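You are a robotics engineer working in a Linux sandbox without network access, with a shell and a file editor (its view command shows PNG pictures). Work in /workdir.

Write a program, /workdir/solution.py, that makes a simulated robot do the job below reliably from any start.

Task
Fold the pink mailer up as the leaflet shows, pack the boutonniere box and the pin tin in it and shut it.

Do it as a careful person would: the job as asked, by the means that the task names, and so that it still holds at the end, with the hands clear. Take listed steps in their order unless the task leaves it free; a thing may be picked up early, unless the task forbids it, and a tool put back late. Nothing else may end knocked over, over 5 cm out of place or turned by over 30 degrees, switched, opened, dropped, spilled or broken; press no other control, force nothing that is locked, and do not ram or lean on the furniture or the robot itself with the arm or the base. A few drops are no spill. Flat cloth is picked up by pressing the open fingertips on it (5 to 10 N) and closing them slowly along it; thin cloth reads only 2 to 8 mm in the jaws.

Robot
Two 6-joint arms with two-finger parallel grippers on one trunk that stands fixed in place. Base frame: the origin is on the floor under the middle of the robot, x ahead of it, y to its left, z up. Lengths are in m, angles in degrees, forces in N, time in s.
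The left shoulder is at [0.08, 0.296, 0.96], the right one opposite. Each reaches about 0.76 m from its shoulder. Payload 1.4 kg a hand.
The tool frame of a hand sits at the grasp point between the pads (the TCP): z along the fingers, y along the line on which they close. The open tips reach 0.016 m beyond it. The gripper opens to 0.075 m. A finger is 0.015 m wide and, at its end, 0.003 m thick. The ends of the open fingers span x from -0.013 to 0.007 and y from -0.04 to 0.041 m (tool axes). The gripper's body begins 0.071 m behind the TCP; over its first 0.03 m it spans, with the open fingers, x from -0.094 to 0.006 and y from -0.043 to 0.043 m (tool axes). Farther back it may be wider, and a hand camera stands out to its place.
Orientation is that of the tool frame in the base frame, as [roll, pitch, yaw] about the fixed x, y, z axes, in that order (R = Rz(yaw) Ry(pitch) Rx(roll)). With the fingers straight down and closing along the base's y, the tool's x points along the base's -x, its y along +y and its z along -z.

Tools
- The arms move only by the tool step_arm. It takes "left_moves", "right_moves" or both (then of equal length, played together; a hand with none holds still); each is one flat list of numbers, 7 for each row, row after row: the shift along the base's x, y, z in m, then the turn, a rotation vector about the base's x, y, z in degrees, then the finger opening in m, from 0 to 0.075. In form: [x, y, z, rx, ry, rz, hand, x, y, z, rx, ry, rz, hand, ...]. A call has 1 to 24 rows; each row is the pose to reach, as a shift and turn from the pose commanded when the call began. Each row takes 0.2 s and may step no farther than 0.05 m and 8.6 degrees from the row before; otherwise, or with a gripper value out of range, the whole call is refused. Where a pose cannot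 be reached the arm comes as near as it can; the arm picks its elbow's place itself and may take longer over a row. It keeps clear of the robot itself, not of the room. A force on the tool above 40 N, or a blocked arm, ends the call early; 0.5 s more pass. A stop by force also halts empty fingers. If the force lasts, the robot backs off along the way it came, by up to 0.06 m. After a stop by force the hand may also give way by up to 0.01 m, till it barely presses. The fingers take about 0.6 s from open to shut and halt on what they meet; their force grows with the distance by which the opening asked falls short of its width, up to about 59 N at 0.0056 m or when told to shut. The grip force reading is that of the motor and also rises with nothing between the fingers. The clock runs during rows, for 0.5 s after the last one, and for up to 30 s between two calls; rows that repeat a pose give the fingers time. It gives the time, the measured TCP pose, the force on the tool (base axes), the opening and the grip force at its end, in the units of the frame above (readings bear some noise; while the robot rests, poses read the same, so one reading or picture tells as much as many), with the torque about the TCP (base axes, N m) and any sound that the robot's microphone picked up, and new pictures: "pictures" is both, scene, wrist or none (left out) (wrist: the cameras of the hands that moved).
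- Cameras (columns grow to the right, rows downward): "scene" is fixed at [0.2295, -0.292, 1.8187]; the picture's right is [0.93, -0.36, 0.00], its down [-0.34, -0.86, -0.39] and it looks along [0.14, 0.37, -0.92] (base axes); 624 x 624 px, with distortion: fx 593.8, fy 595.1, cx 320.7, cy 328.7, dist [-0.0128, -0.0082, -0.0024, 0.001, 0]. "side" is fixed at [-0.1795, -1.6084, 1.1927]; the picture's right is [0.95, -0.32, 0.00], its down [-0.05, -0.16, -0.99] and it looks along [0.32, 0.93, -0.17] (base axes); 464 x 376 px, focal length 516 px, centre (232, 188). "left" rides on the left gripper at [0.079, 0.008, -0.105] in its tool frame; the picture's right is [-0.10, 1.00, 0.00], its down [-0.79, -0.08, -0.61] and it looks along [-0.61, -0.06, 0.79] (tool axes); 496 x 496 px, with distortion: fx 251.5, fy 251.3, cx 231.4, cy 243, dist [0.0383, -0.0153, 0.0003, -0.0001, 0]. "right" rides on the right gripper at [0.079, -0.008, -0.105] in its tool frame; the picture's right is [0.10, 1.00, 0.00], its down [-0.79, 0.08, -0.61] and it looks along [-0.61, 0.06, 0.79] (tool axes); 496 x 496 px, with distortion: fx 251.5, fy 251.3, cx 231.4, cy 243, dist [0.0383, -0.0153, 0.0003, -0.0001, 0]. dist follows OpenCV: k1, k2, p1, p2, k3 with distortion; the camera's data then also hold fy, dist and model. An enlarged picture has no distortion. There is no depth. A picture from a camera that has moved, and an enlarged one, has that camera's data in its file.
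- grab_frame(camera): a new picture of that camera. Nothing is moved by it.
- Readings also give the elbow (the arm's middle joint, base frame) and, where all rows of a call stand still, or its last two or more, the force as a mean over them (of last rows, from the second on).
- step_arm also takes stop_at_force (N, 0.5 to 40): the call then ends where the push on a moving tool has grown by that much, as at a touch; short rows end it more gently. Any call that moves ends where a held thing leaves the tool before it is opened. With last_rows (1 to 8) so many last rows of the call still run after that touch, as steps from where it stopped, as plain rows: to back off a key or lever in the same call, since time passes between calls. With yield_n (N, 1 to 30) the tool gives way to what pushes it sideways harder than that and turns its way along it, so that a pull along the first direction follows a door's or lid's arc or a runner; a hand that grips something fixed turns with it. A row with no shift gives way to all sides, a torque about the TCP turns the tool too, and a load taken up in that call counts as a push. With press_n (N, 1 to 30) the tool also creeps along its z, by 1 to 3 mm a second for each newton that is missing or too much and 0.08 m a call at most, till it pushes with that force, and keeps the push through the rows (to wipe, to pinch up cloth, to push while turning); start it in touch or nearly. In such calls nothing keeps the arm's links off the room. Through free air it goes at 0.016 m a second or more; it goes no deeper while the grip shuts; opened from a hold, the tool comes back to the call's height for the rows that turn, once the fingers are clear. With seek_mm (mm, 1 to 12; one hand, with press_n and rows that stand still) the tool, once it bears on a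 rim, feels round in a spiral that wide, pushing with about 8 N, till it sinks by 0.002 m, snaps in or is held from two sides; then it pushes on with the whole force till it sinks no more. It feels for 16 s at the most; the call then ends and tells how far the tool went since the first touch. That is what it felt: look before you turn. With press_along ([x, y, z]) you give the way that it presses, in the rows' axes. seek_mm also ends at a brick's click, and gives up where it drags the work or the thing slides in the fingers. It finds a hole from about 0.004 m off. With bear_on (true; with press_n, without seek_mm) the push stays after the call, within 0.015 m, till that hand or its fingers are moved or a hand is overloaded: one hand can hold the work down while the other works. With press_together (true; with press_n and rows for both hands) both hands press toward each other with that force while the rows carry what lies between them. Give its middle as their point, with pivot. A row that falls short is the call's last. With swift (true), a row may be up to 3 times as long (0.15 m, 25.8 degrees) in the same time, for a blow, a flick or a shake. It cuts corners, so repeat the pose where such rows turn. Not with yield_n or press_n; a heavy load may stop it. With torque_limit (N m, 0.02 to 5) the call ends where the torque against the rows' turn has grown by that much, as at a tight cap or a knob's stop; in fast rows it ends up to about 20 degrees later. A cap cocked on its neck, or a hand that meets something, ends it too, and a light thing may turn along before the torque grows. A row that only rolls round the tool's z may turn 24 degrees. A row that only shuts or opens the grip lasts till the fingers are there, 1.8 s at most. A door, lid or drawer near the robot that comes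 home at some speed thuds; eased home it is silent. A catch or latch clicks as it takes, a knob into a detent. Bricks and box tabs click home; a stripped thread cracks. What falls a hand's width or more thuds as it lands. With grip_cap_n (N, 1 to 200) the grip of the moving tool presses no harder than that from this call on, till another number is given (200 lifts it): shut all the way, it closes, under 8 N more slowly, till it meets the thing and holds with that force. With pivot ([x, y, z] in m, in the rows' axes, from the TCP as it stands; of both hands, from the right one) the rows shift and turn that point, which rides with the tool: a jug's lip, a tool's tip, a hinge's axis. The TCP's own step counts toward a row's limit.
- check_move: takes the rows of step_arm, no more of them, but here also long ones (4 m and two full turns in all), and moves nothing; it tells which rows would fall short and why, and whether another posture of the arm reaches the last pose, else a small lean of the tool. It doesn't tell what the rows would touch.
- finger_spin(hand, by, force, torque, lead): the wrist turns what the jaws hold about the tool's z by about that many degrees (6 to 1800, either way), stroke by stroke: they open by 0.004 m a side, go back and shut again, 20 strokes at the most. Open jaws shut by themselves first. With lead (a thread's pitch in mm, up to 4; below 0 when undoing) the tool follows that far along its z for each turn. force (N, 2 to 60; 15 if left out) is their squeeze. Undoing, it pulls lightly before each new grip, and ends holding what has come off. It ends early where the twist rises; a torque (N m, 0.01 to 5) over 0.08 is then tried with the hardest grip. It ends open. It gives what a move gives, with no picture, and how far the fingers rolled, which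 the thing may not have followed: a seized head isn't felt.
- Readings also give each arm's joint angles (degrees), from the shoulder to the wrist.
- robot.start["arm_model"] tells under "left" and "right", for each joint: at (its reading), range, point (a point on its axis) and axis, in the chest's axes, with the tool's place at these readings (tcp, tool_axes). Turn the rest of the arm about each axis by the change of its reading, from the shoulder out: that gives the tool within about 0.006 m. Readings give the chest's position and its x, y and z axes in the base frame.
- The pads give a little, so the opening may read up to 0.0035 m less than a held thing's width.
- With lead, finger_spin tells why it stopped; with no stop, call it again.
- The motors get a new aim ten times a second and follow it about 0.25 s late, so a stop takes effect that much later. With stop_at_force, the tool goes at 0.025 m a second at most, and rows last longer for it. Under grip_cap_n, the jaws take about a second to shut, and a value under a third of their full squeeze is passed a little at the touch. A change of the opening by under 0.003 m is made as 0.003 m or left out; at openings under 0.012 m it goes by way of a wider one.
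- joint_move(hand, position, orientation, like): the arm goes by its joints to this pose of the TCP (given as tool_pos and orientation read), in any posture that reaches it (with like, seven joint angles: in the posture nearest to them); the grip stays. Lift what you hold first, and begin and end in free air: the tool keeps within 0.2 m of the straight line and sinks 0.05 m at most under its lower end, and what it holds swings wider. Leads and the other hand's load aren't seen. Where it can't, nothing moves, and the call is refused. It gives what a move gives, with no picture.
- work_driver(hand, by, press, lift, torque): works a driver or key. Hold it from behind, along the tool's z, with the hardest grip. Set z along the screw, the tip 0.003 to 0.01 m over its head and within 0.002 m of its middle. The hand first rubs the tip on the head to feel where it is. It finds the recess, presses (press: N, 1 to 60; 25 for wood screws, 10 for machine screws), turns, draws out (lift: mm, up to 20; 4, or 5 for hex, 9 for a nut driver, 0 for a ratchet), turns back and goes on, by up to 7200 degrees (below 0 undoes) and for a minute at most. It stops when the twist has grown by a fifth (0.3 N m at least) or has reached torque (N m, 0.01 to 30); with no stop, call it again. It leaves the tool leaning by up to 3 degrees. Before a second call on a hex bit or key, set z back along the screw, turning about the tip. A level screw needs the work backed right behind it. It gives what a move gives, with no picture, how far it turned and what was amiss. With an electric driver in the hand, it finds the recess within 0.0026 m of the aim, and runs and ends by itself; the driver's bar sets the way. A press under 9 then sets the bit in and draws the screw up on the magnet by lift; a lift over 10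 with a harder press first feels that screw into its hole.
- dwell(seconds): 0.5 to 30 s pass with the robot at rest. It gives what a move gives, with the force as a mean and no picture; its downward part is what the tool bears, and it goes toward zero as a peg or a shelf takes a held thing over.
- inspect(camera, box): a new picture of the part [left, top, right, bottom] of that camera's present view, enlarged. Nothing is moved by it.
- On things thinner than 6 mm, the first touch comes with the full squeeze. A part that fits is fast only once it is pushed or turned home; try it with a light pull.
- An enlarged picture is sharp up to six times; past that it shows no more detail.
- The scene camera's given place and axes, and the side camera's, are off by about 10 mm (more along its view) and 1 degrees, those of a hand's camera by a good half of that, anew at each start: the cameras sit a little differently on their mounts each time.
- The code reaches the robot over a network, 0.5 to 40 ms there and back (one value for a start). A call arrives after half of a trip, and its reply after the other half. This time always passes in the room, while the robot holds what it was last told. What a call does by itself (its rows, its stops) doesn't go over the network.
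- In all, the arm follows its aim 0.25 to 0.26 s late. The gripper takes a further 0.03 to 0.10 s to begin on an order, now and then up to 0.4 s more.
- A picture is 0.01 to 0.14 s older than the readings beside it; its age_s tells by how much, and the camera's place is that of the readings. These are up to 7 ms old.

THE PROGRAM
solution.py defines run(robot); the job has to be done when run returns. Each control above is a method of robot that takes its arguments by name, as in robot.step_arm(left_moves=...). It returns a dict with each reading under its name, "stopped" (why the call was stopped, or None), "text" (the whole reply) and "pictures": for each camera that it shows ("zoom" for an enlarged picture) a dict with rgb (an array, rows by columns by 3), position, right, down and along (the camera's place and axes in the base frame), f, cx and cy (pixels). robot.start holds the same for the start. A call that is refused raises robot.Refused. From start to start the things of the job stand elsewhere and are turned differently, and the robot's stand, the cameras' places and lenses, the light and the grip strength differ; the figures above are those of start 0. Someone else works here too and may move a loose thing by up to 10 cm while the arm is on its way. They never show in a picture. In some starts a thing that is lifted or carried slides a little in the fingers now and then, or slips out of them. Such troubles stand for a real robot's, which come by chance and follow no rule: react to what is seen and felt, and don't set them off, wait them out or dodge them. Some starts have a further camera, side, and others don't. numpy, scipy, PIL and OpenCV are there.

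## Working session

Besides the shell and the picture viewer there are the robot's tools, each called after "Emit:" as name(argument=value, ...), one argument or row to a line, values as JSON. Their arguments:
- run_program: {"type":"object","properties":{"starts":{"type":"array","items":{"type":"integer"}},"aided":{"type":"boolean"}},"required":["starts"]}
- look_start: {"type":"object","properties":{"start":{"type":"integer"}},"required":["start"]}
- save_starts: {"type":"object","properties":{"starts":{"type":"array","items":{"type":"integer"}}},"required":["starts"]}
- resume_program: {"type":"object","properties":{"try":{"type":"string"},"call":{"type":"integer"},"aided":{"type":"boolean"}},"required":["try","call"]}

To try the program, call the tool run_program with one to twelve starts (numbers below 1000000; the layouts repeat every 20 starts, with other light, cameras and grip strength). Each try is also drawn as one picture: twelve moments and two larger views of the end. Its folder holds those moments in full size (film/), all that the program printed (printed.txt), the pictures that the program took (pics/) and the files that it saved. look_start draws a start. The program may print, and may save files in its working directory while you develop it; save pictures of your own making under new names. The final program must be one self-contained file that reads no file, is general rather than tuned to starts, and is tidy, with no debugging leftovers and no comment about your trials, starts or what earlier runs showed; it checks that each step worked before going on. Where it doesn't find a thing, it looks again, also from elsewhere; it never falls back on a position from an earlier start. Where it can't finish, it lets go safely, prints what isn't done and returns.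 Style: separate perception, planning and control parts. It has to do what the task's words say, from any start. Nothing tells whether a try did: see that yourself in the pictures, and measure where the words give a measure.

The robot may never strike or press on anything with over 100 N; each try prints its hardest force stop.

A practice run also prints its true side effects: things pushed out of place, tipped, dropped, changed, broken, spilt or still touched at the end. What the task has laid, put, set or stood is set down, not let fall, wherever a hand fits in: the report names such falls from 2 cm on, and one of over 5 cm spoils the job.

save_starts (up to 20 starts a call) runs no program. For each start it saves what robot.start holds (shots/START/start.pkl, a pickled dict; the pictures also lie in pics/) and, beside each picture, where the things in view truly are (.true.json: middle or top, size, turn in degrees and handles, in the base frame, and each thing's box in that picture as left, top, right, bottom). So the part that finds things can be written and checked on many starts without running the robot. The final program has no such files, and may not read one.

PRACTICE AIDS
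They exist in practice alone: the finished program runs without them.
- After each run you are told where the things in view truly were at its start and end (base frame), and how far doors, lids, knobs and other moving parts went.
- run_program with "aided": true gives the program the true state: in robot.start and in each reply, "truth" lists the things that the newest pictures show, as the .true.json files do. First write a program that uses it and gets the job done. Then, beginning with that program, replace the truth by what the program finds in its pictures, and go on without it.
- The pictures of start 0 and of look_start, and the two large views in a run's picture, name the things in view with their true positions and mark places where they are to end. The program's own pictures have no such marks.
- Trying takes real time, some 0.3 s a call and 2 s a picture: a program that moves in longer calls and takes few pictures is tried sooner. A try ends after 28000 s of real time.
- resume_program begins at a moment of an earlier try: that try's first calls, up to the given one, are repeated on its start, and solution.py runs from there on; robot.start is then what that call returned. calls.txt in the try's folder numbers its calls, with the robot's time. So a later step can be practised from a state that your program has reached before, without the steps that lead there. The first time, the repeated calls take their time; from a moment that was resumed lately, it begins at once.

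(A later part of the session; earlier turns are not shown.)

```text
truly, parts that move: pink mailer left wall top turns from 90 (shut) to 0 (open) degrees: 0 at the start, -2 to 11 on the way, -0.9 at the end; pink mailer left outer wall turns from 90 (shut) to 0 (open) degrees: -0 at the start, -0.1 to 34.4 on the way, 11.6 at the end; pink mailer left inner wall turns from 90 (shut) to 0 (open) degrees: 0 at the start, 0 to 57.2 on the way, 30.6 at the end; pink mailer left back ear turns from 90 (shut) to 0 (open) degrees: 0 at the start, -51.7 to 155.5 on the way, 92.7 at the end; pink mailer left front ear turns from 90 (shut) to 0 (open) degrees: -0 at the start, -47.7 to 154.6 on the way, 92 at the end; pink mailer left lid wing turns from 90 (shut) to 0 (open) degrees: 0 at the start, 0 to 0.6 on the way, 0.3 at the end; pink mailer back wall turns from 90 (shut) to 0 (open) degrees: -0 at the start, -0.1 to 145.2 on the way, 92.3 at the end; pink mailer front wall turns from 90 (shut) to 0 (open) degrees: 0 at the start, 0 to 142.8 on the way, 85.5 at the end
UNFINISHED fold in the other ears and roll the first side wall a side wall does not stand up

start 25: the program ran to its end; ended at 1268 s after 887 calls; force stops 3, the hardest at 40 N; side effects: none; picture: runs/073_start25/film.png
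truly, at the start (base frame, m): pink mailer middle [0.301, 0.092, 0.731], turned -95.0 degrees; boutonniere box middle [0.494, -0.122, 0.742], turned -41.0 degrees; pink mailer inside top [0.305, 0.092, 0.733], turned -95.0 degrees; pin tin middle [0.287, 0.394, 0.739], turned 136.0 degrees; pink mailer left inner wall middle [0.316, 0.283, 0.731], turned to 0.0 degrees (shut 90.0, open 0.0); pink mailer left wall top middle [0.314, 0.248, 0.731], turned to 0.0 degrees (shut 90.0, open 0.0); pink mailer left back ear middle [0.397, 0.195, 0.731], turned to 0.0 degrees (shut 90.0, open 0.0); pink mailer left outer wall middle [0.311, 0.212, 0.731], turned to -0.0 degrees (shut 90.0, open 0.0); short cream rose middle [0.286, 0.483, 0.808], turned -90.0 degrees; pink mailer left lid wing middle [0.485, 0.178, 0.731], turned to 0.0 degrees (shut 90.0, open 0.0); pink mailer left front ear middle [0.223, 0.209, 0.731], turned to -0.0 degrees (shut 90.0, open 0.0); pink mailer back wall middle [0.39, 0.085, 0.731], turned to -0.0 degrees (shut 90.0, open 0.0); short cream rose middle [0.196, 0.483, 0.808], turned -90.0 degrees; pink mailer lid middle [0.477, 0.078, 0.731], turned to -0.0 degrees (shut 90.0, open 0.0); short red rose middle [0.286, 0.559, 0.808], turned -90.0 degrees; leaflet middle [0.679, 0.175, 0.863], turned -78.0 degrees
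truly, at the end (base frame, m): pink mailer middle [0.431, -0.031, 0.731], turned -88.0 degrees; boutonniere box middle [0.668, -0.236, 0.742], turned 1.0 degrees; pink mailer inside top [0.435, -0.031, 0.733], turned -88.0 degrees; pin tin middle [0.287, 0.394, 0.739], turned 136.0 degrees; pink mailer right lid wing middle [0.495, -0.129, 0.852], turned to -6.0 degrees (shut 90.0, open 0.0); pink mailer right wall top middle [0.434, -0.116, 0.797], turned to 80.4 degrees (shut 90.0, open 0.0); pink mailer left lid wing middle [0.484, 0.072, 0.852], turned to -0.3 degrees (shut 90.0, open 0.0); pink mailer right front ear middle [0.403, -0.118, 0.763], turned to 89.5 degrees (shut 90.0, open 0.0); pink mailer left wall top middle [0.427, 0.054, 0.797], turned to 80.4 degrees (shut 90.0, open 0.0); pink mailer right outer wall middle [0.435, -0.12, 0.764], turned to 89.6 degrees (shut 90.0, open 0.0); pink mailer right inner wall middle [0.434, -0.113, 0.766], turned to 98.9 degrees (shut 90.0, open 0.0); pink mailer left front ear middle [0.395, 0.052, 0.763], turned to 89.5 degrees (shut 90.0, open 0.0); pink mailer left outer wall middle [0.427, 0.057, 0.764], turned to 89.6 degrees (shut 90.0, open 0.0); pink mailer right back ear middle [0.466, -0.115, 0.763], turned to 89.5 degrees (shut 90.0, open 0.0); pink mailer left inner wall middle [0.427, 0.05, 0.766], turned to 98.9 degrees (shut 90.0, open 0.0); pink mailer left back ear middle [0.459, 0.055, 0.763], turned to 89.5 degrees (shut 90.0, open 0.0)
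truly, parts that move: pink mailer left inner wall turns from 90 (shut) to 0 (open) degrees: 0 at the start, -0.1 to 110.5 on the way, 98.9 at the end; pink mailer left wall top turns from 90 (shut) to 0 (open) degrees: 0 at the start, -1 to 98.2 on the way, 80.4 at the end; pink mailer left back ear turns from 90 (shut) to 0 (open) degrees: 0 at the start, -43.4 to 157.2 on the way, 89.5 at the end; pink mailer left outer wall turns from 90 (shut) to 0 (open) degrees: -0 at the start, -0.1 to 90.6 on the way, 89.6 at the end; pink mailer left lid wing turns from 90 (shut) to 0 (open) degrees: 0 at the start, -0.4 to 1.1 on the way, -0.3 at the end; pink mailer left front ear turns from 90 (shut) to 0 (open) degrees: -0 at the start, -23.5 to 153.6 on the way, 89.5 at the end; pink mailer back wall turns from 90 (shut) to 0 (open) degrees: -0 at the start, -0.1 to 145.4 on the way, 89.3 at the end; pink mailer lid turns from 90 (shut) to 0 (open) degrees: -0 at the start, -4.2 to 14.9 on the way, 1 at the end
UNFINISHED pack the boutonniere box short

start 27: the program ran to its end; ended at 1386 s after 993 calls; force stops 0; side effects: none; picture: runs/073_start27/film.png
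truly, at the start (base frame, m): pink mailer middle [0.299, 0.095, 0.731], turned -115.0 degrees; boutonniere box middle [0.369, -0.146, 0.742], turned -133.0 degrees; pink mailer inside top [0.302, 0.094, 0.733], turned -115.0 degrees; pin tin middle [0.532, 0.373, 0.739], turned -102.0 degrees; short red rose middle [0.246, 0.609, 0.808], turned -90.0 degrees; short cream rose middle [0.246, 0.533, 0.808], turned -90.0 degrees; short red rose middle [0.336, 0.609, 0.808], turned -90.0 degrees; short cream rose middle [0.336, 0.533, 0.808], turned -90.0 degrees; rose rack middle [0.29, 0.572, 0.755], turned -90.0 degrees; tube cap middle [0.29, 0.733, 0.736], turned -90.0 degrees; tube cap middle [0.29, 0.793, 0.736], turned -90.0 degrees; hat box middle [0.47, 0.822, 0.779], turned -90.0 degrees; pink mailer left inner wall middle [0.381, 0.269, 0.731], turned to 0.0 degrees (shut 90.0, open 0.0); pink mailer left front ear middle [0.266, 0.232, 0.731], turned to -0.0 degrees (shut 90.0, open 0.0); pink mailer left wall top middle [0.366, 0.237, 0.731], turned to 0.0 degrees (shut 90.0, open 0.0); pink mailer right lid wing middle [0.415, -0.071, 0.731], turned to 0.0 degrees (shut 90.0, open 0.0)
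truly, at the end (base frame, m): pink mailer middle [0.422, 0.033, 0.731], turned -90.0 degrees; boutonniere box middle [0.423, 0.004, 0.745], turned -179.0 degrees; pink mailer inside top [0.426, 0.033, 0.733], turned -90.0 degrees; pin tin middle [0.426, 0.061, 0.742], turned -102.0 degrees; pink mailer left wall top middle [0.423, 0.119, 0.797], turned to 80.6 degrees (shut 90.0, open 0.0); pink mailer right wall top middle [0.422, -0.052, 0.796], turned to 93.0 degrees (shut 90.0, open 0.0); pink mailer left front ear middle [0.391, 0.119, 0.763], turned to 89.5 degrees (shut 90.0, open 0.0); pink mailer left outer wall middle [0.423, 0.122, 0.764], turned to 89.6 degrees (shut 90.0, open 0.0); pink mailer right outer wall middle [0.422, -0.055, 0.764], turned to 89.6 degrees (shut 90.0, open 0.0); pink mailer left inner wall middle [0.423, 0.115, 0.766], turned to 98.6 degrees (shut 90.0, open 0.0); pink mailer left lid wing middle [0.424, 0.109, 0.77], turned to 92.2 degrees (shut 90.0, open 0.0); pink mailer right inner wall middle [0.422, -0.048, 0.764], turned to 86.4 degrees (shut 90.0, open 0.0); pink mailer right lid wing middle [0.423, -0.043, 0.77], turned to 92.2 degrees (shut 90.0, open 0.0); pink mailer left back ear middle [0.454, 0.118, 0.762], turned to 89.5 degrees (shut 90.0, open 0.0); pink mailer right back ear middle [0.453, -0.052, 0.762], turned to 89.5 degrees (shut 90.0, open 0.0); pink mailer lid middle [0.423, 0.033, 0.794], turned to 91.3 degrees (shut 90.0, open 0.0)
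truly, parts that move: pink mailer left inner wall turns from 90 (shut) to 0 (open) degrees: 0 at the start, -0.2 to 110.3 on the way, 98.6 at the end; pink mailer left front ear turns from 90 (shut) to 0 (open) degrees: -0 at the start, -22.6 to 154.7 on the way, 89.5 at the end; pink mailer left wall top turns from 90 (shut) to 0 (open) degrees: 0 at the start, -1.6 to 98.1 on the way, 80.6 at the end; pink mailer right lid wing turns from 90 (shut) to 0 (open) degrees: 0 at the start, 0 to 154.6 on the way, 92.2 at the end; pink mailer left outer wall turns from 90 (shut) to 0 (open) degrees: -0 at the start, -0.2 to 90.5 on the way, 89.6 at the end; pink mailer left back ear turns from 90 (shut) to 0 (open) degrees: 0 at the start, -51.4 to 158.9 on the way, 89.5 at the end; pink mailer back wall turns from 90 (shut) to 0 (open) degrees: -0 at the start, -0.1 to 145.6 on the way, 91 at the end; pink mailer front wall turns from 90 (shut) to 0 (open) degrees: 0 at the start, 0 to 144.6 on the way, 89.4 at the end
ok [426.2  34.9  -0.1] d[3.7 1.5 0.2] F=89 B=90 L=88(91?) K=90(88?) lFE=90 lBE=90 lO=90 lT=80 lI=99 lW=93 rFE=90 rBE=90 rO=91 rT=80(93!) rI=99(86!) rW=93

start 28: the program ran to its end; ended at 1424 s after 999 calls; force stops 0; side effects: none; picture: runs/073_start28/film.png
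truly, at the start (base frame, m): pink mailer middle [0.296, -0.077, 0.731], turned -93.0 degrees; boutonniere box middle [0.446, -0.294, 0.742], turned 90.0 degrees; pink mailer inside top [0.3, -0.077, 0.733], turned -93.0 degrees; pin tin middle [0.502, 0.304, 0.739], turned -19.0 degrees; short red rose middle [0.286, 0.459, 0.808], turned -90.0 degrees; short cream rose middle [0.286, 0.383, 0.808], turned -90.0 degrees; short red rose middle [0.196, 0.459, 0.808], turned -90.0 degrees; short cream rose middle [0.196, 0.383, 0.808], turned -90.0 degrees; rose rack middle [0.24, 0.422, 0.755], turned -90.0 degrees; tube cap middle [0.24, 0.582, 0.736], turned -90.0 degrees; hat box middle [0.42, 0.672, 0.779], turned -90.0 degrees; tube cap middle [0.24, 0.642, 0.736], turned -90.0 degrees; pink mailer right inner wall middle [0.286, -0.269, 0.731], turned to 0.0 degrees (shut 90.0, open 0.0); leaflet middle [0.659, 0.672, 0.863], turned -90.0 degrees; pink mailer right wall top middle [0.288, -0.233, 0.731], turned to 0.0 degrees (shut 90.0, open 0.0); pink mailer right outer wall middle [0.29, -0.198, 0.731], turned to -0.0 degrees (shut 90.0, open 0.0)
truly, at the end (base frame, m): pink mailer middle [0.436, -0.008, 0.731], turned -92.0 degrees; boutonniere box middle [0.438, -0.038, 0.745], turned -1.0 degrees; pink mailer inside top [0.44, -0.008, 0.733], turned -92.0 degrees; pin tin middle [0.438, 0.021, 0.742], turned 0.0 degrees; pink mailer left wall top middle [0.438, 0.077, 0.797], turned to 80.3 degrees (shut 90.0, open 0.0); short cream rose middle [0.286, 0.383, 0.808], turned -90.0 degrees; pink mailer right wall top middle [0.434, -0.093, 0.796], turned to 93.1 degrees (shut 90.0, open 0.0); pink mailer left front ear middle [0.407, 0.078, 0.763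], turned to 89.5 degrees (shut 90.0, open 0.0); pink mailer left outer wall middle [0.438, 0.081, 0.764], turned to 89.7 degrees (shut 90.0, open 0.0); pink mailer left lid wing middle [0.439, 0.068, 0.772], turned to 91.6 degrees (shut 90.0, open 0.0); pink mailer left inner wall middle [0.438, 0.074, 0.766], turned to 98.9 degrees (shut 90.0, open 0.0); pink mailer right front ear middle [0.402, -0.092, 0.763], turned to 89.8 degrees (shut 90.0, open 0.0); pink mailer right outer wall middle [0.434, -0.096, 0.764], turned to 89.6 degrees (shut 90.0, open 0.0); pink mailer left back ear middle [0.469, 0.076, 0.762], turned to 89.5 degrees (shut 90.0, open 0.0); pink mailer right lid wing middle [0.435, -0.084, 0.772], turned to 92.3 degrees (shut 90.0, open 0.0); pink mailer right inner wall middle [0.434, -0.089, 0.764], turned to 86.2 degrees (shut 90.0, open 0.0)
truly, parts that move: pink mailer right inner wall turns from 90 (shut) to 0 (open) degrees: 0 at the start, 0 to 110.5 on the way, 86.2 at the end; pink mailer right wall top turns from 90 (shut) to 0 (open) degrees: 0 at the start, -1.5 to 96 on the way, 93.1 at the end; pink mailer right outer wall turns from 90 (shut) to 0 (open) degrees: -0 at the start, -0.2 to 90.9 on the way, 89.6 at the end; pink mailer right back ear turns from 90 (shut) to 0 (open) degrees: 0 at the start, -58.2 to 157.5 on the way, 90 at the end; pink mailer left inner wall turns from 90 (shut) to 0 (open) degrees: 0 at the start, 0 to 110 on the way, 98.9 at the end; pink mailer right lid wing turns from 90 (shut) to 0 (open) degrees: 0 at the start, -1.2 to 154.8 on the way, 92.3 at the end; pink mailer back wall turns from 90 (shut) to 0 (open) degrees: -0 at the start, -0.1 to 145.4 on the way, 91 at the end; pink mailer left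 wall top turns from 90 (shut) to 0 (open) degrees: 0 at the start, -1.6 to 97.4 on the way, 80.3 at the end
ok [433.4  -1.5  -0.8] d[-2.6  6.2  0.5] F=89 B=90 L=87(90?) K=90 lFE=90 lBE=90 lO=90 lT=80 lI=99 lW=93 rFE=90 rBE=90 rO=90 rT=80(93!) rI=99(86!) rW=92

start 32: the program ran to its end; ended at 1142 s after 757 calls; force stops 0; side effects: mailer is still touched; picture: runs/073_start32/film.png
truly, at the start (base frame, m): pink mailer middle [0.422, 0.149, 0.731], turned -115.0 degrees; boutonniere box middle [0.515, -0.144, 0.742], turned 11.0 degrees; pink mailer inside top [0.426, 0.147, 0.733], turned -115.0 degrees; pin tin middle [0.456, 0.414, 0.739], turned 99.0 degrees; short red rose middle [0.346, 0.559, 0.808], turned -90.0 degrees; short cream rose middle [0.346, 0.483, 0.808], turned -90.0 degrees; short red rose middle [0.436, 0.559, 0.808], turned -90.0 degrees; short cream rose middle [0.436, 0.483, 0.808], turned -90.0 degrees; rose rack middle [0.39, 0.522, 0.755], turned -90.0 degrees; tube cap middle [0.39, 0.682, 0.736], turned -90.0 degrees; tube cap middle [0.39, 0.742, 0.736], turned -90.0 degrees; pink mailer left front ear middle [0.389, 0.286, 0.731], turned to -0.0 degrees (shut 90.0, open 0.0); hat box middle [0.57, 0.772, 0.779], turned -90.0 degrees; pink mailer left inner wall middle [0.503, 0.323, 0.731], turned to 0.0 degrees (shut 90.0, open 0.0); pink mailer left wall top middle [0.488, 0.291, 0.731], turned to 0.0 degrees (shut 90.0, open 0.0)
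truly, at the end (base frame, m): pink mailer middle [0.434, 0.011, 0.731], turned -95.0 degrees; boutonniere box middle [0.568, -0.232, 0.742], turned 0.0 degrees; pink mailer inside top [0.438, 0.011, 0.733], turned -95.0 degrees; pin tin middle [0.456, 0.414, 0.739], turned 99.0 degrees; pink mailer left front ear middle [0.407, 0.098, 0.764], turned to 90.7 degrees (shut 90.0, open 0.0); pink mailer front wall middle [0.375, 0.016, 0.764], turned to 85.8 degrees (shut 90.0, open 0.0); pink mailer left back ear middle [0.474, 0.091, 0.765], turned to 93.5 degrees (shut 90.0, open 0.0); pink mailer left outer wall middle [0.444, 0.132, 0.732], turned to 0.1 degrees (shut 90.0, open 0.0); pink mailer back wall middle [0.493, 0.006, 0.764], turned to 85.3 degrees (shut 90.0, open 0.0); pink mailer left wall top middle [0.447, 0.167, 0.732], turned to -1.0 degrees (shut 90.0, open 0.0); pink mailer right front ear middle [0.393, -0.071, 0.764], turned to 89.2 degrees (shut 90.0, open 0.0); pink mailer lid middle [0.5, 0.006, 0.851], turned to -0.1 degrees (shut 90.0, open 0.0); pink mailer left lid wing middle [0.499, 0.105, 0.852], turned to 23.5 degrees (shut 90.0, open 0.0); pink mailer right back ear middle [0.461, -0.077, 0.765], turned to 89.1 degrees (shut 90.0, open 0.0); pink mailer left inner wall middle [0.449, 0.201, 0.742], turned to 20.8 degrees (shut 90.0, open 0.0); pink mailer right inner wall middle [0.426, -0.087, 0.799], turned to 71.2 degrees (shut 90.0, open 0.0)
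truly, parts that move: pink mailer left front ear turns from 90 (shut) to 0 (open) degrees: -0 at the start, -25 to 153.1 on the way, 90.7 at the end; pink mailer left inner wall turns from 90 (shut) to 0 (open) degrees: 0 at the start, 0 to 50.4 on the way, 20.8 at the end; pink mailer left wall top turns from 90 (shut) to 0 (open) degrees: 0 at the start, -1.8 to 1.1 on the way, -1 at the end; pink mailer front wall turns from 90 (shut) to 0 (open) degrees: 0 at the start, 0 to 145.4 on the way, 85.8 at the end; pink mailer left outer wall turns from 90 (shut) to 0 (open) degrees: -0 at the start, -0.1 to 0.7 on the way, 0.1 at the end; pink mailer right front ear turns from 90 (shut) to 0 (open) degrees: -0 at the start, -25 to 154 on the way, 89.2 at the end; pink mailer right outer wall turns from 90 (shut) to 0 (open) degrees: -0 at the start, -0.1 to 91.2 on the way, 51.4 at the end; pink mailer back wall turns from 90 (shut) to 0 (open) degrees: -0 at the start, -0.1 to 145.4 on the way, 85.3 at the end
UNFINISHED fold in the other ears and roll the first side wall a side wall's tabs do not hold

start 37: the program ran to its end; ended at 1496 s after 1020 calls; force stops 0; side effects: none; picture: runs/073_start37/film.png
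truly, at the start (base frame, m): pink mailer middle [0.244, 0.007, 0.731], turned -79.0 degrees; boutonniere box middle [0.454, -0.172, 0.742], turned -43.0 degrees; pink mailer inside top [0.247, 0.008, 0.733], turned -79.0 degrees; pin tin middle [0.478, 0.308, 0.739], turned 52.0 degrees; pink mailer left lid wing middle [0.398, 0.14, 0.731], turned to 0.0 degrees (shut 90.0, open 0.0); pink mailer left back ear middle [0.309, 0.132, 0.731], turned to 0.0 degrees (shut 90.0, open 0.0); short cream rose middle [0.286, 0.433, 0.808], turned -90.0 degrees; pink mailer lid middle [0.417, 0.041, 0.731], turned to -0.0 degrees (shut 90.0, open 0.0); pink mailer left wall top middle [0.214, 0.162, 0.731], turned to 0.0 degrees (shut 90.0, open 0.0); pink mailer left inner wall middle [0.207, 0.196, 0.731], turned to 0.0 degrees (shut 90.0, open 0.0); pink mailer left outer wall middle [0.221, 0.126, 0.731], turned to -0.0 degrees (shut 90.0, open 0.0); pink mailer tuck flap middle [0.499, 0.056, 0.731], turned to -0.0 degrees (shut 90.0, open 0.0); pink mailer back wall middle [0.331, 0.024, 0.731], turned to -0.0 degrees (shut 90.0, open 0.0); short cream rose middle [0.196, 0.433, 0.808], turned -90.0 degrees; short red rose middle [0.286, 0.509, 0.808], turned -90.0 degrees; pink mailer right lid wing middle [0.436, -0.059, 0.731], turned to 0.0 degrees (shut 90.0, open 0.0)
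truly, at the end (base frame, m): pink mailer middle [0.443, -0.008, 0.731], turned -94.0 degrees; boutonniere box middle [0.444, -0.038, 0.745], turned -2.0 degrees; pink mailer inside top [0.447, -0.008, 0.733], turned -94.0 degrees; pin tin middle [0.448, 0.02, 0.742], turned 10.0 degrees; pink mailer left wall top middle [0.45, 0.077, 0.797], turned to 81.2 degrees (shut 90.0, open 0.0); pink mailer right wall top middle [0.437, -0.093, 0.797], turned to 81.1 degrees (shut 90.0, open 0.0); pink mailer left front ear middle [0.418, 0.079, 0.763], turned to 89.5 degrees (shut 90.0, open 0.0); pink mailer left outer wall middle [0.45, 0.08, 0.764], turned to 89.6 degrees (shut 90.0, open 0.0); pink mailer left inner wall middle [0.449, 0.073, 0.766], turned to 98.1 degrees (shut 90.0, open 0.0); pink mailer left lid wing middle [0.45, 0.068, 0.771], turned to 91.4 degrees (shut 90.0, open 0.0); pink mailer right front ear middle [0.405, -0.09, 0.763], turned to 89.6 degrees (shut 90.0, open 0.0); pink mailer right outer wall middle [0.437, -0.096, 0.764], turned to 89.6 degrees (shut 90.0, open 0.0); pink mailer left back ear middle [0.48, 0.075, 0.762], turned to 89.5 degrees (shut 90.0, open 0.0); pink mailer right inner wall middle [0.437, -0.089, 0.766], turned to 98.2 degrees (shut 90.0, open 0.0); pink mailer right lid wing middle [0.439, -0.084, 0.771], turned to 91.0 degrees (shut 90.0, open 0.0); pink mailer right back ear middle [0.468, -0.095, 0.762], turned to 89.5 degrees (shut 90.0, open 0.0)
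truly, parts that move: pink mailer left lid wing turns from 90 (shut) to 0 (open) degrees: 0 at the start, -32.8 to 153.6 on the way, 91.4 at the end; pink mailer left back ear turns from 90 (shut) to 0 (open) degrees: 0 at the start, -50.6 to 158.5 on the way, 89.5 at the end; pink mailer lid turns from 90 (shut) to 0 (open) degrees: -0 at the start, -9.1 to 90.9 on the way, 90.9 at the end; pink mailer left wall top turns from 90 (shut) to 0 (open) degrees: 0 at the start, -1.4 to 95.6 on the way, 81.2 at the end; pink mailer left inner wall turns from 90 (shut) to 0 (open) degrees: 0 at the start, -0.2 to 109.7 on the way, 98.1 at the end; pink mailer left outer wall turns from 90 (shut) to 0 (open) degrees: -0 at the start, -0.2 to 90.5 on the way, 89.6 at the end; pink mailer tuck flap turns from 90 (shut) to 0 (open) degrees: -0 at the start, -4.6 to 126.3 on the way, 88.8 at the end; pink mailer back wall turns from 90 (shut) to 0 (open) degrees: -0 at the start, -0.1 to 145 on the way, 91 at the end
ok [436.9   0.8  -2.9] d[-6.4  8.8  1.4] F=89 B=90 L=88(91?) K=89 lFE=90 lBE=90 lO=90 lT=80 lI=99 lW=93 rFE=90 rBE=90 rO=90 rT=80 rI=99 rW=91

start 39: the program ran to its end; ended at 1106 s after 738 calls; force stops 2, the hardest at 40 N; side effects: mailer is still touched; picture: runs/073_start39/film.png
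truly, at the start (base frame, m): pink mailer middle [0.387, 0.118, 0.731], turned -123.0 degrees; boutonniere box middle [0.55, -0.2, 0.742], turned -56.0 degrees; pink mailer inside top [0.39, 0.116, 0.733], turned -123.0 degrees; pin tin middle [0.375, 0.327, 0.739], turned 10.0 degrees; pink mailer front wall middle [0.313, 0.167, 0.731], turned to 0.0 degrees (shut 90.0, open 0.0); pink mailer right front ear middle [0.253, 0.075, 0.731], turned to -0.0 degrees (shut 90.0, open 0.0); pink mailer left front ear middle [0.374, 0.259, 0.731], turned to -0.0 degrees (shut 90.0, open 0.0); pink mailer right outer wall middle [0.321, 0.017, 0.731], turned to -0.0 degrees (shut 90.0, open 0.0); pink mailer left outer wall middle [0.453, 0.22, 0.731], turned to -0.0 degrees (shut 90.0, open 0.0); pink mailer right wall top middle [0.301, -0.013, 0.731], turned to 0.0 degrees (shut 90.0, open 0.0); pink mailer left wall top middle [0.473, 0.25, 0.731], turned to 0.0 degrees (shut 90.0, open 0.0); pink mailer back wall middle [0.462, 0.07, 0.731], turned to -0.0 degrees (shut 90.0, open 0.0); short cream rose middle [0.296, 0.483, 0.808], turned -90.0 degrees; pink mailer right inner wall middle [0.282, -0.042, 0.731], turned to 0.0 degrees (shut 90.0, open 0.0); pink mailer right back ear middle [0.4, -0.022, 0.731], turned to 0.0 degrees (shut 90.0, open 0.0); pink mailer left inner wall middle [0.492, 0.279, 0.731], turned to 0.0 degrees (shut 90.0, open 0.0)
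truly, at the end (base frame, m): pink mailer middle [0.42, -0.001, 0.731], turned -94.0 degrees; boutonniere box middle [0.666, -0.25, 0.742], turned 0.0 degrees; pink mailer inside top [0.424, -0.002, 0.733], turned -94.0 degrees; pin tin middle [0.375, 0.327, 0.739], turned 10.0 degrees; pink mailer left front ear middle [0.386, 0.086, 0.768], turned to 91.4 degrees (shut 90.0, open 0.0); pink mailer front wall middle [0.355, 0.004, 0.763], turned to 75.3 degrees (shut 90.0, open 0.0); pink mailer left back ear middle [0.46, 0.079, 0.764], turned to 94.3 degrees (shut 90.0, open 0.0); pink mailer back wall middle [0.479, -0.006, 0.764], turned to 85.5 degrees (shut 90.0, open 0.0); pink mailer left outer wall middle [0.429, 0.119, 0.732], turned to 0.1 degrees (shut 90.0, open 0.0); pink mailer left wall top middle [0.432, 0.155, 0.732], turned to -0.7 degrees (shut 90.0, open 0.0); pink mailer right front ear middle [0.373, -0.086, 0.768], turned to 82.0 degrees (shut 90.0, open 0.0); pink mailer right back ear middle [0.447, -0.09, 0.764], turned to 87.3 degrees (shut 90.0, open 0.0); pink mailer lid middle [0.485, -0.006, 0.851], turned to 0.2 degrees (shut 90.0, open 0.0); pink mailer left lid wing middle [0.482, 0.093, 0.852], turned to 25.7 degrees (shut 90.0, open 0.0); pink mailer right outer wall middle [0.411, -0.117, 0.748], turned to 30.2 degrees (shut 90.0, open 0.0); pink mailer left inner wall middle [0.434, 0.188, 0.743], turned to 21.9 degrees (shut 90.0, open 0.0)
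truly, parts that move: pink mailer front wall turns from 90 (shut) to 0 (open) degrees: 0 at the start, 0 to 145.8 on the way, 75.3 at the end; pink mailer right front ear turns from 90 (shut) to 0 (open) degrees: -0 at the start, -26 to 155.4 on the way, 82 at the end; pink mailer left front ear turns from 90 (shut) to 0 (open) degrees: -0 at the start, -26 to 154.3 on the way, 91.4 at the end; pink mailer right outer wall turns from 90 (shut) to 0 (open) degrees: -0 at the start, -0.2 to 91.1 on the way, 30.2 at the end; pink mailer left outer wall turns from 90 (shut) to 0 (open) degrees: -0 at the start, -0.2 to 0.8 on the way, 0.1 at the end; pink mailer right wall top turns from 90 (shut) to 0 (open) degrees: 0 at the start, -5 to 44.5 on the way, 10.2 at the end; pink mailer left wall top turns from 90 (shut) to 0 (open) degrees: 0 at the start, -1.2 to 5.8 on the way, -0.7 at the end; pink mailer back wall turns from 90 (shut) to 0 (open) degrees: -0 at the start, -0.1 to 145.9 on the way, 85.5 at the end
UNFINISHED fold in the other ears and roll the first side wall a side wall's tabs do not hold

start 38: the program ran to its end; ended at 1505 s after 1069 calls; force stops 0; side effects: none; picture: runs/073_start38/film.png
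truly, at the start (base frame, m): pink mailer middle [0.278, 0.032, 0.731], turned -99.0 degrees; boutonniere box middle [0.492, -0.182, 0.742], turned -115.0 degrees; pink mailer inside top [0.282, 0.031, 0.733], turned -99.0 degrees; pin tin middle [0.246, 0.363, 0.739], turned 129.0 degrees; pink mailer right outer wall middle [0.259, -0.088, 0.731], turned to -0.0 degrees (shut 90.0, open 0.0); pink mailer left inner wall middle [0.31, 0.221, 0.731], turned to 0.0 degrees (shut 90.0, open 0.0); pink mailer right wall top middle [0.253, -0.123, 0.731], turned to 0.0 degrees (shut 90.0, open 0.0); pink mailer right back ear middle [0.347, -0.091, 0.731], turned to 0.0 degrees (shut 90.0, open 0.0); pink mailer left wall top middle [0.304, 0.187, 0.731], turned to 0.0 degrees (shut 90.0, open 0.0); pink mailer right front ear middle [0.174, -0.063, 0.731], turned to -0.0 degrees (shut 90.0, open 0.0); pink mailer right inner wall middle [0.247, -0.158, 0.731], turned to 0.0 degrees (shut 90.0, open 0.0); pink mailer left back ear middle [0.383, 0.126, 0.731], turned to 0.0 degrees (shut 90.0, open 0.0); pink mailer left outer wall middle [0.298, 0.151, 0.731], turned to -0.0 degrees (shut 90.0, open 0.0); pink mailer back wall middle [0.366, 0.017, 0.731], turned to -0.0 degrees (shut 90.0, open 0.0); pink mailer front wall middle [0.191, 0.046, 0.731], turned to 0.0 degrees (shut 90.0, open 0.0); pink mailer right lid wing middle [0.436, -0.097, 0.731], turned to 0.0 degrees (shut 90.0, open 0.0)
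truly, at the end (base frame, m): pink mailer middle [0.432, 0.005, 0.731], turned -88.0 degrees; boutonniere box middle [0.436, -0.026, 0.745], turned -179.0 degrees; pink mailer inside top [0.436, 0.005, 0.733], turned -88.0 degrees; pin tin middle [0.433, 0.033, 0.742], turned 90.0 degrees; pink mailer left wall top middle [0.429, 0.09, 0.796], turned to 90.6 degrees (shut 90.0, open 0.0); pink mailer right wall top middle [0.434, -0.08, 0.796], turned to 93.1 degrees (shut 90.0, open 0.0); pink mailer left front ear middle [0.398, 0.089, 0.763], turned to 89.5 degrees (shut 90.0, open 0.0); pink mailer left outer wall middle [0.429, 0.093, 0.764], turned to 89.6 degrees (shut 90.0, open 0.0); pink mailer right front ear middle [0.402, -0.081, 0.763], turned to 89.6 degrees (shut 90.0, open 0.0); pink mailer right outer wall middle [0.434, -0.084, 0.764], turned to 89.6 degrees (shut 90.0, open 0.0); pink mailer left lid wing middle [0.43, 0.081, 0.772], turned to 91.1 degrees (shut 90.0, open 0.0); pink mailer left inner wall middle [0.43, 0.086, 0.764], turned to 88.8 degrees (shut 90.0, open 0.0); pink mailer right lid wing middle [0.434, -0.071, 0.772], turned to 92.2 degrees (shut 90.0, open 0.0); pink mailer right inner wall middle [0.434, -0.076, 0.764], turned to 86.3 degrees (shut 90.0, open 0.0); pink mailer left back ear middle [0.46, 0.091, 0.762], turned to 89.5 degrees (shut 90.0, open 0.0); pink mailer right back ear middle [0.465, -0.079, 0.762], turned to 89.5 degrees (shut 90.0, open 0.0)
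truly, parts that move: pink mailer right outer wall turns from 90 (shut) to 0 (open) degrees: -0 at the start, -0.1 to 90.8 on the way, 89.6 at the end; pink mailer left inner wall turns from 90 (shut) to 0 (open) degrees: 0 at the start, -0.1 to 110.6 on the way, 88.8 at the end; pink mailer right wall top turns from 90 (shut) to 0 (open) degrees: 0 at the start, -1.5 to 97.6 on the way, 93.1 at the end; pink mailer right back ear turns from 90 (shut) to 0 (open) degrees: 0 at the start, -50.1 to 155.3 on the way, 89.5 at the end; pink mailer left wall top turns from 90 (shut) to 0 (open) degrees: 0 at the start, -1.5 to 98.1 on the way, 90.6 at the end; pink mailer right front ear turns from 90 (shut) to 0 (open) degrees: -0 at the start, -41.6 to 153.2 on the way, 89.6 at the end; pink mailer right inner wall turns from 90 (shut) to 0 (open) degrees: 0 at the start, 0 to 110.5 on the way, 86.3 at the end; pink mailer left back ear turns from 90 (shut) to 0 (open) degrees: 0 at the start, -50.1 to 154.2 on the way, 89.5 at the end
ok [425.8  -6.9   0.1] d[ -5.9 -11.8  -1.5] F=89 B=90 L=88(90?) K=90 lFE=90 lBE=90 lO=90 lT=80(91!) lI=99(89!) lW=92 rFE=90 rBE=90 rO=90 rT=80(93!) rI=99(86!) rW=93
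```

```bash
cd /workdir; ls; wc -l src/*; cat lg.sh; cat l2.sh; ls runs | tail -20
```

```text
__pycache__
a1.txt
a2.txt
a3.txt
a4.txt
angles.pkl
build.py
cal14.pkl
cal3.pkl
calfit.py
calfit2.py
clear.py
dev.py
dv.py
ed.py
exp.py
fit14.pkl
fit3.pkl
geo.py
gr.py
h2.py
l2.sh
last.sh
lay.py
lg.sh
lib.py
mk
mk.sh
mock.py
model.py
mont.py
ops.py
p1.py
p2.py
p3.py
p4.py
p5.py
p6.py
p7.py
p8.py
pics
rect.py
remap.py
runs
search.py
shots
snap.py
solution.py
src
src_069
src_070
src_073
start0
t.py
t2.py
t3.py
t_a2.py
t_arr.py
t_be.py
t_bl.py
t_bl2.py
t_blk.py
t_f.py
t_fore.py
t_fore2.py
t_hold.py
t_hold2.py
t_reach.py
t_tin.py
t_v.py
tips.py
top.py
v
vis0.py
wrap.py
      0 src/__pycache__
    288 src/a_models.py
    679 src/b_percept.py
    481 src/c_plan.py
    218 src/d_control.py
    836 src/e_job.py
   2502 total
#!/bin/bash
# lg.sh RUN_DIR [grep-pattern]: compact log
grep -E "${2:-.}" /workdir/runs/$1/log.txt | sed -E 's/ +/ /g; s/\[ /[/g; s/ \]/]/g; s/ cpu.*//; s/^\[([0-9]+) t[0-9]+\]/\1/; s/([0-9])\.[0-9]*([] ,])/\1\2/g; s/, /,/g' | cut -c1-${3:-170}
#!/bin/bash
# l2.sh RUN from to [extra grep -v]
./lg.sh $1 . 230 | awk -v a=$2 -v b=$3 '$1>=a && $1<=b' | grep -vE "200 ->${4:+|$4}" | sed -E 's/(lFE|lBE|rFE|rBE)=-?[0-9]+(\([-0-9?]+\))?( |$)//g; s/; the commanded pose.*//; s/\(the readings are from[^)]*\)?//g' | cut -c1-170
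072_start10
072_start11
072_start13
072_start15
072_start16
072_start18
072_start19
072_start2
072_start3
072_start9
073_start20
073_start21
073_start22
073_start25
073_start27
073_start28
073_start32
073_start37
073_start38
073_start39wc: src/__pycache__: Is a directory
```

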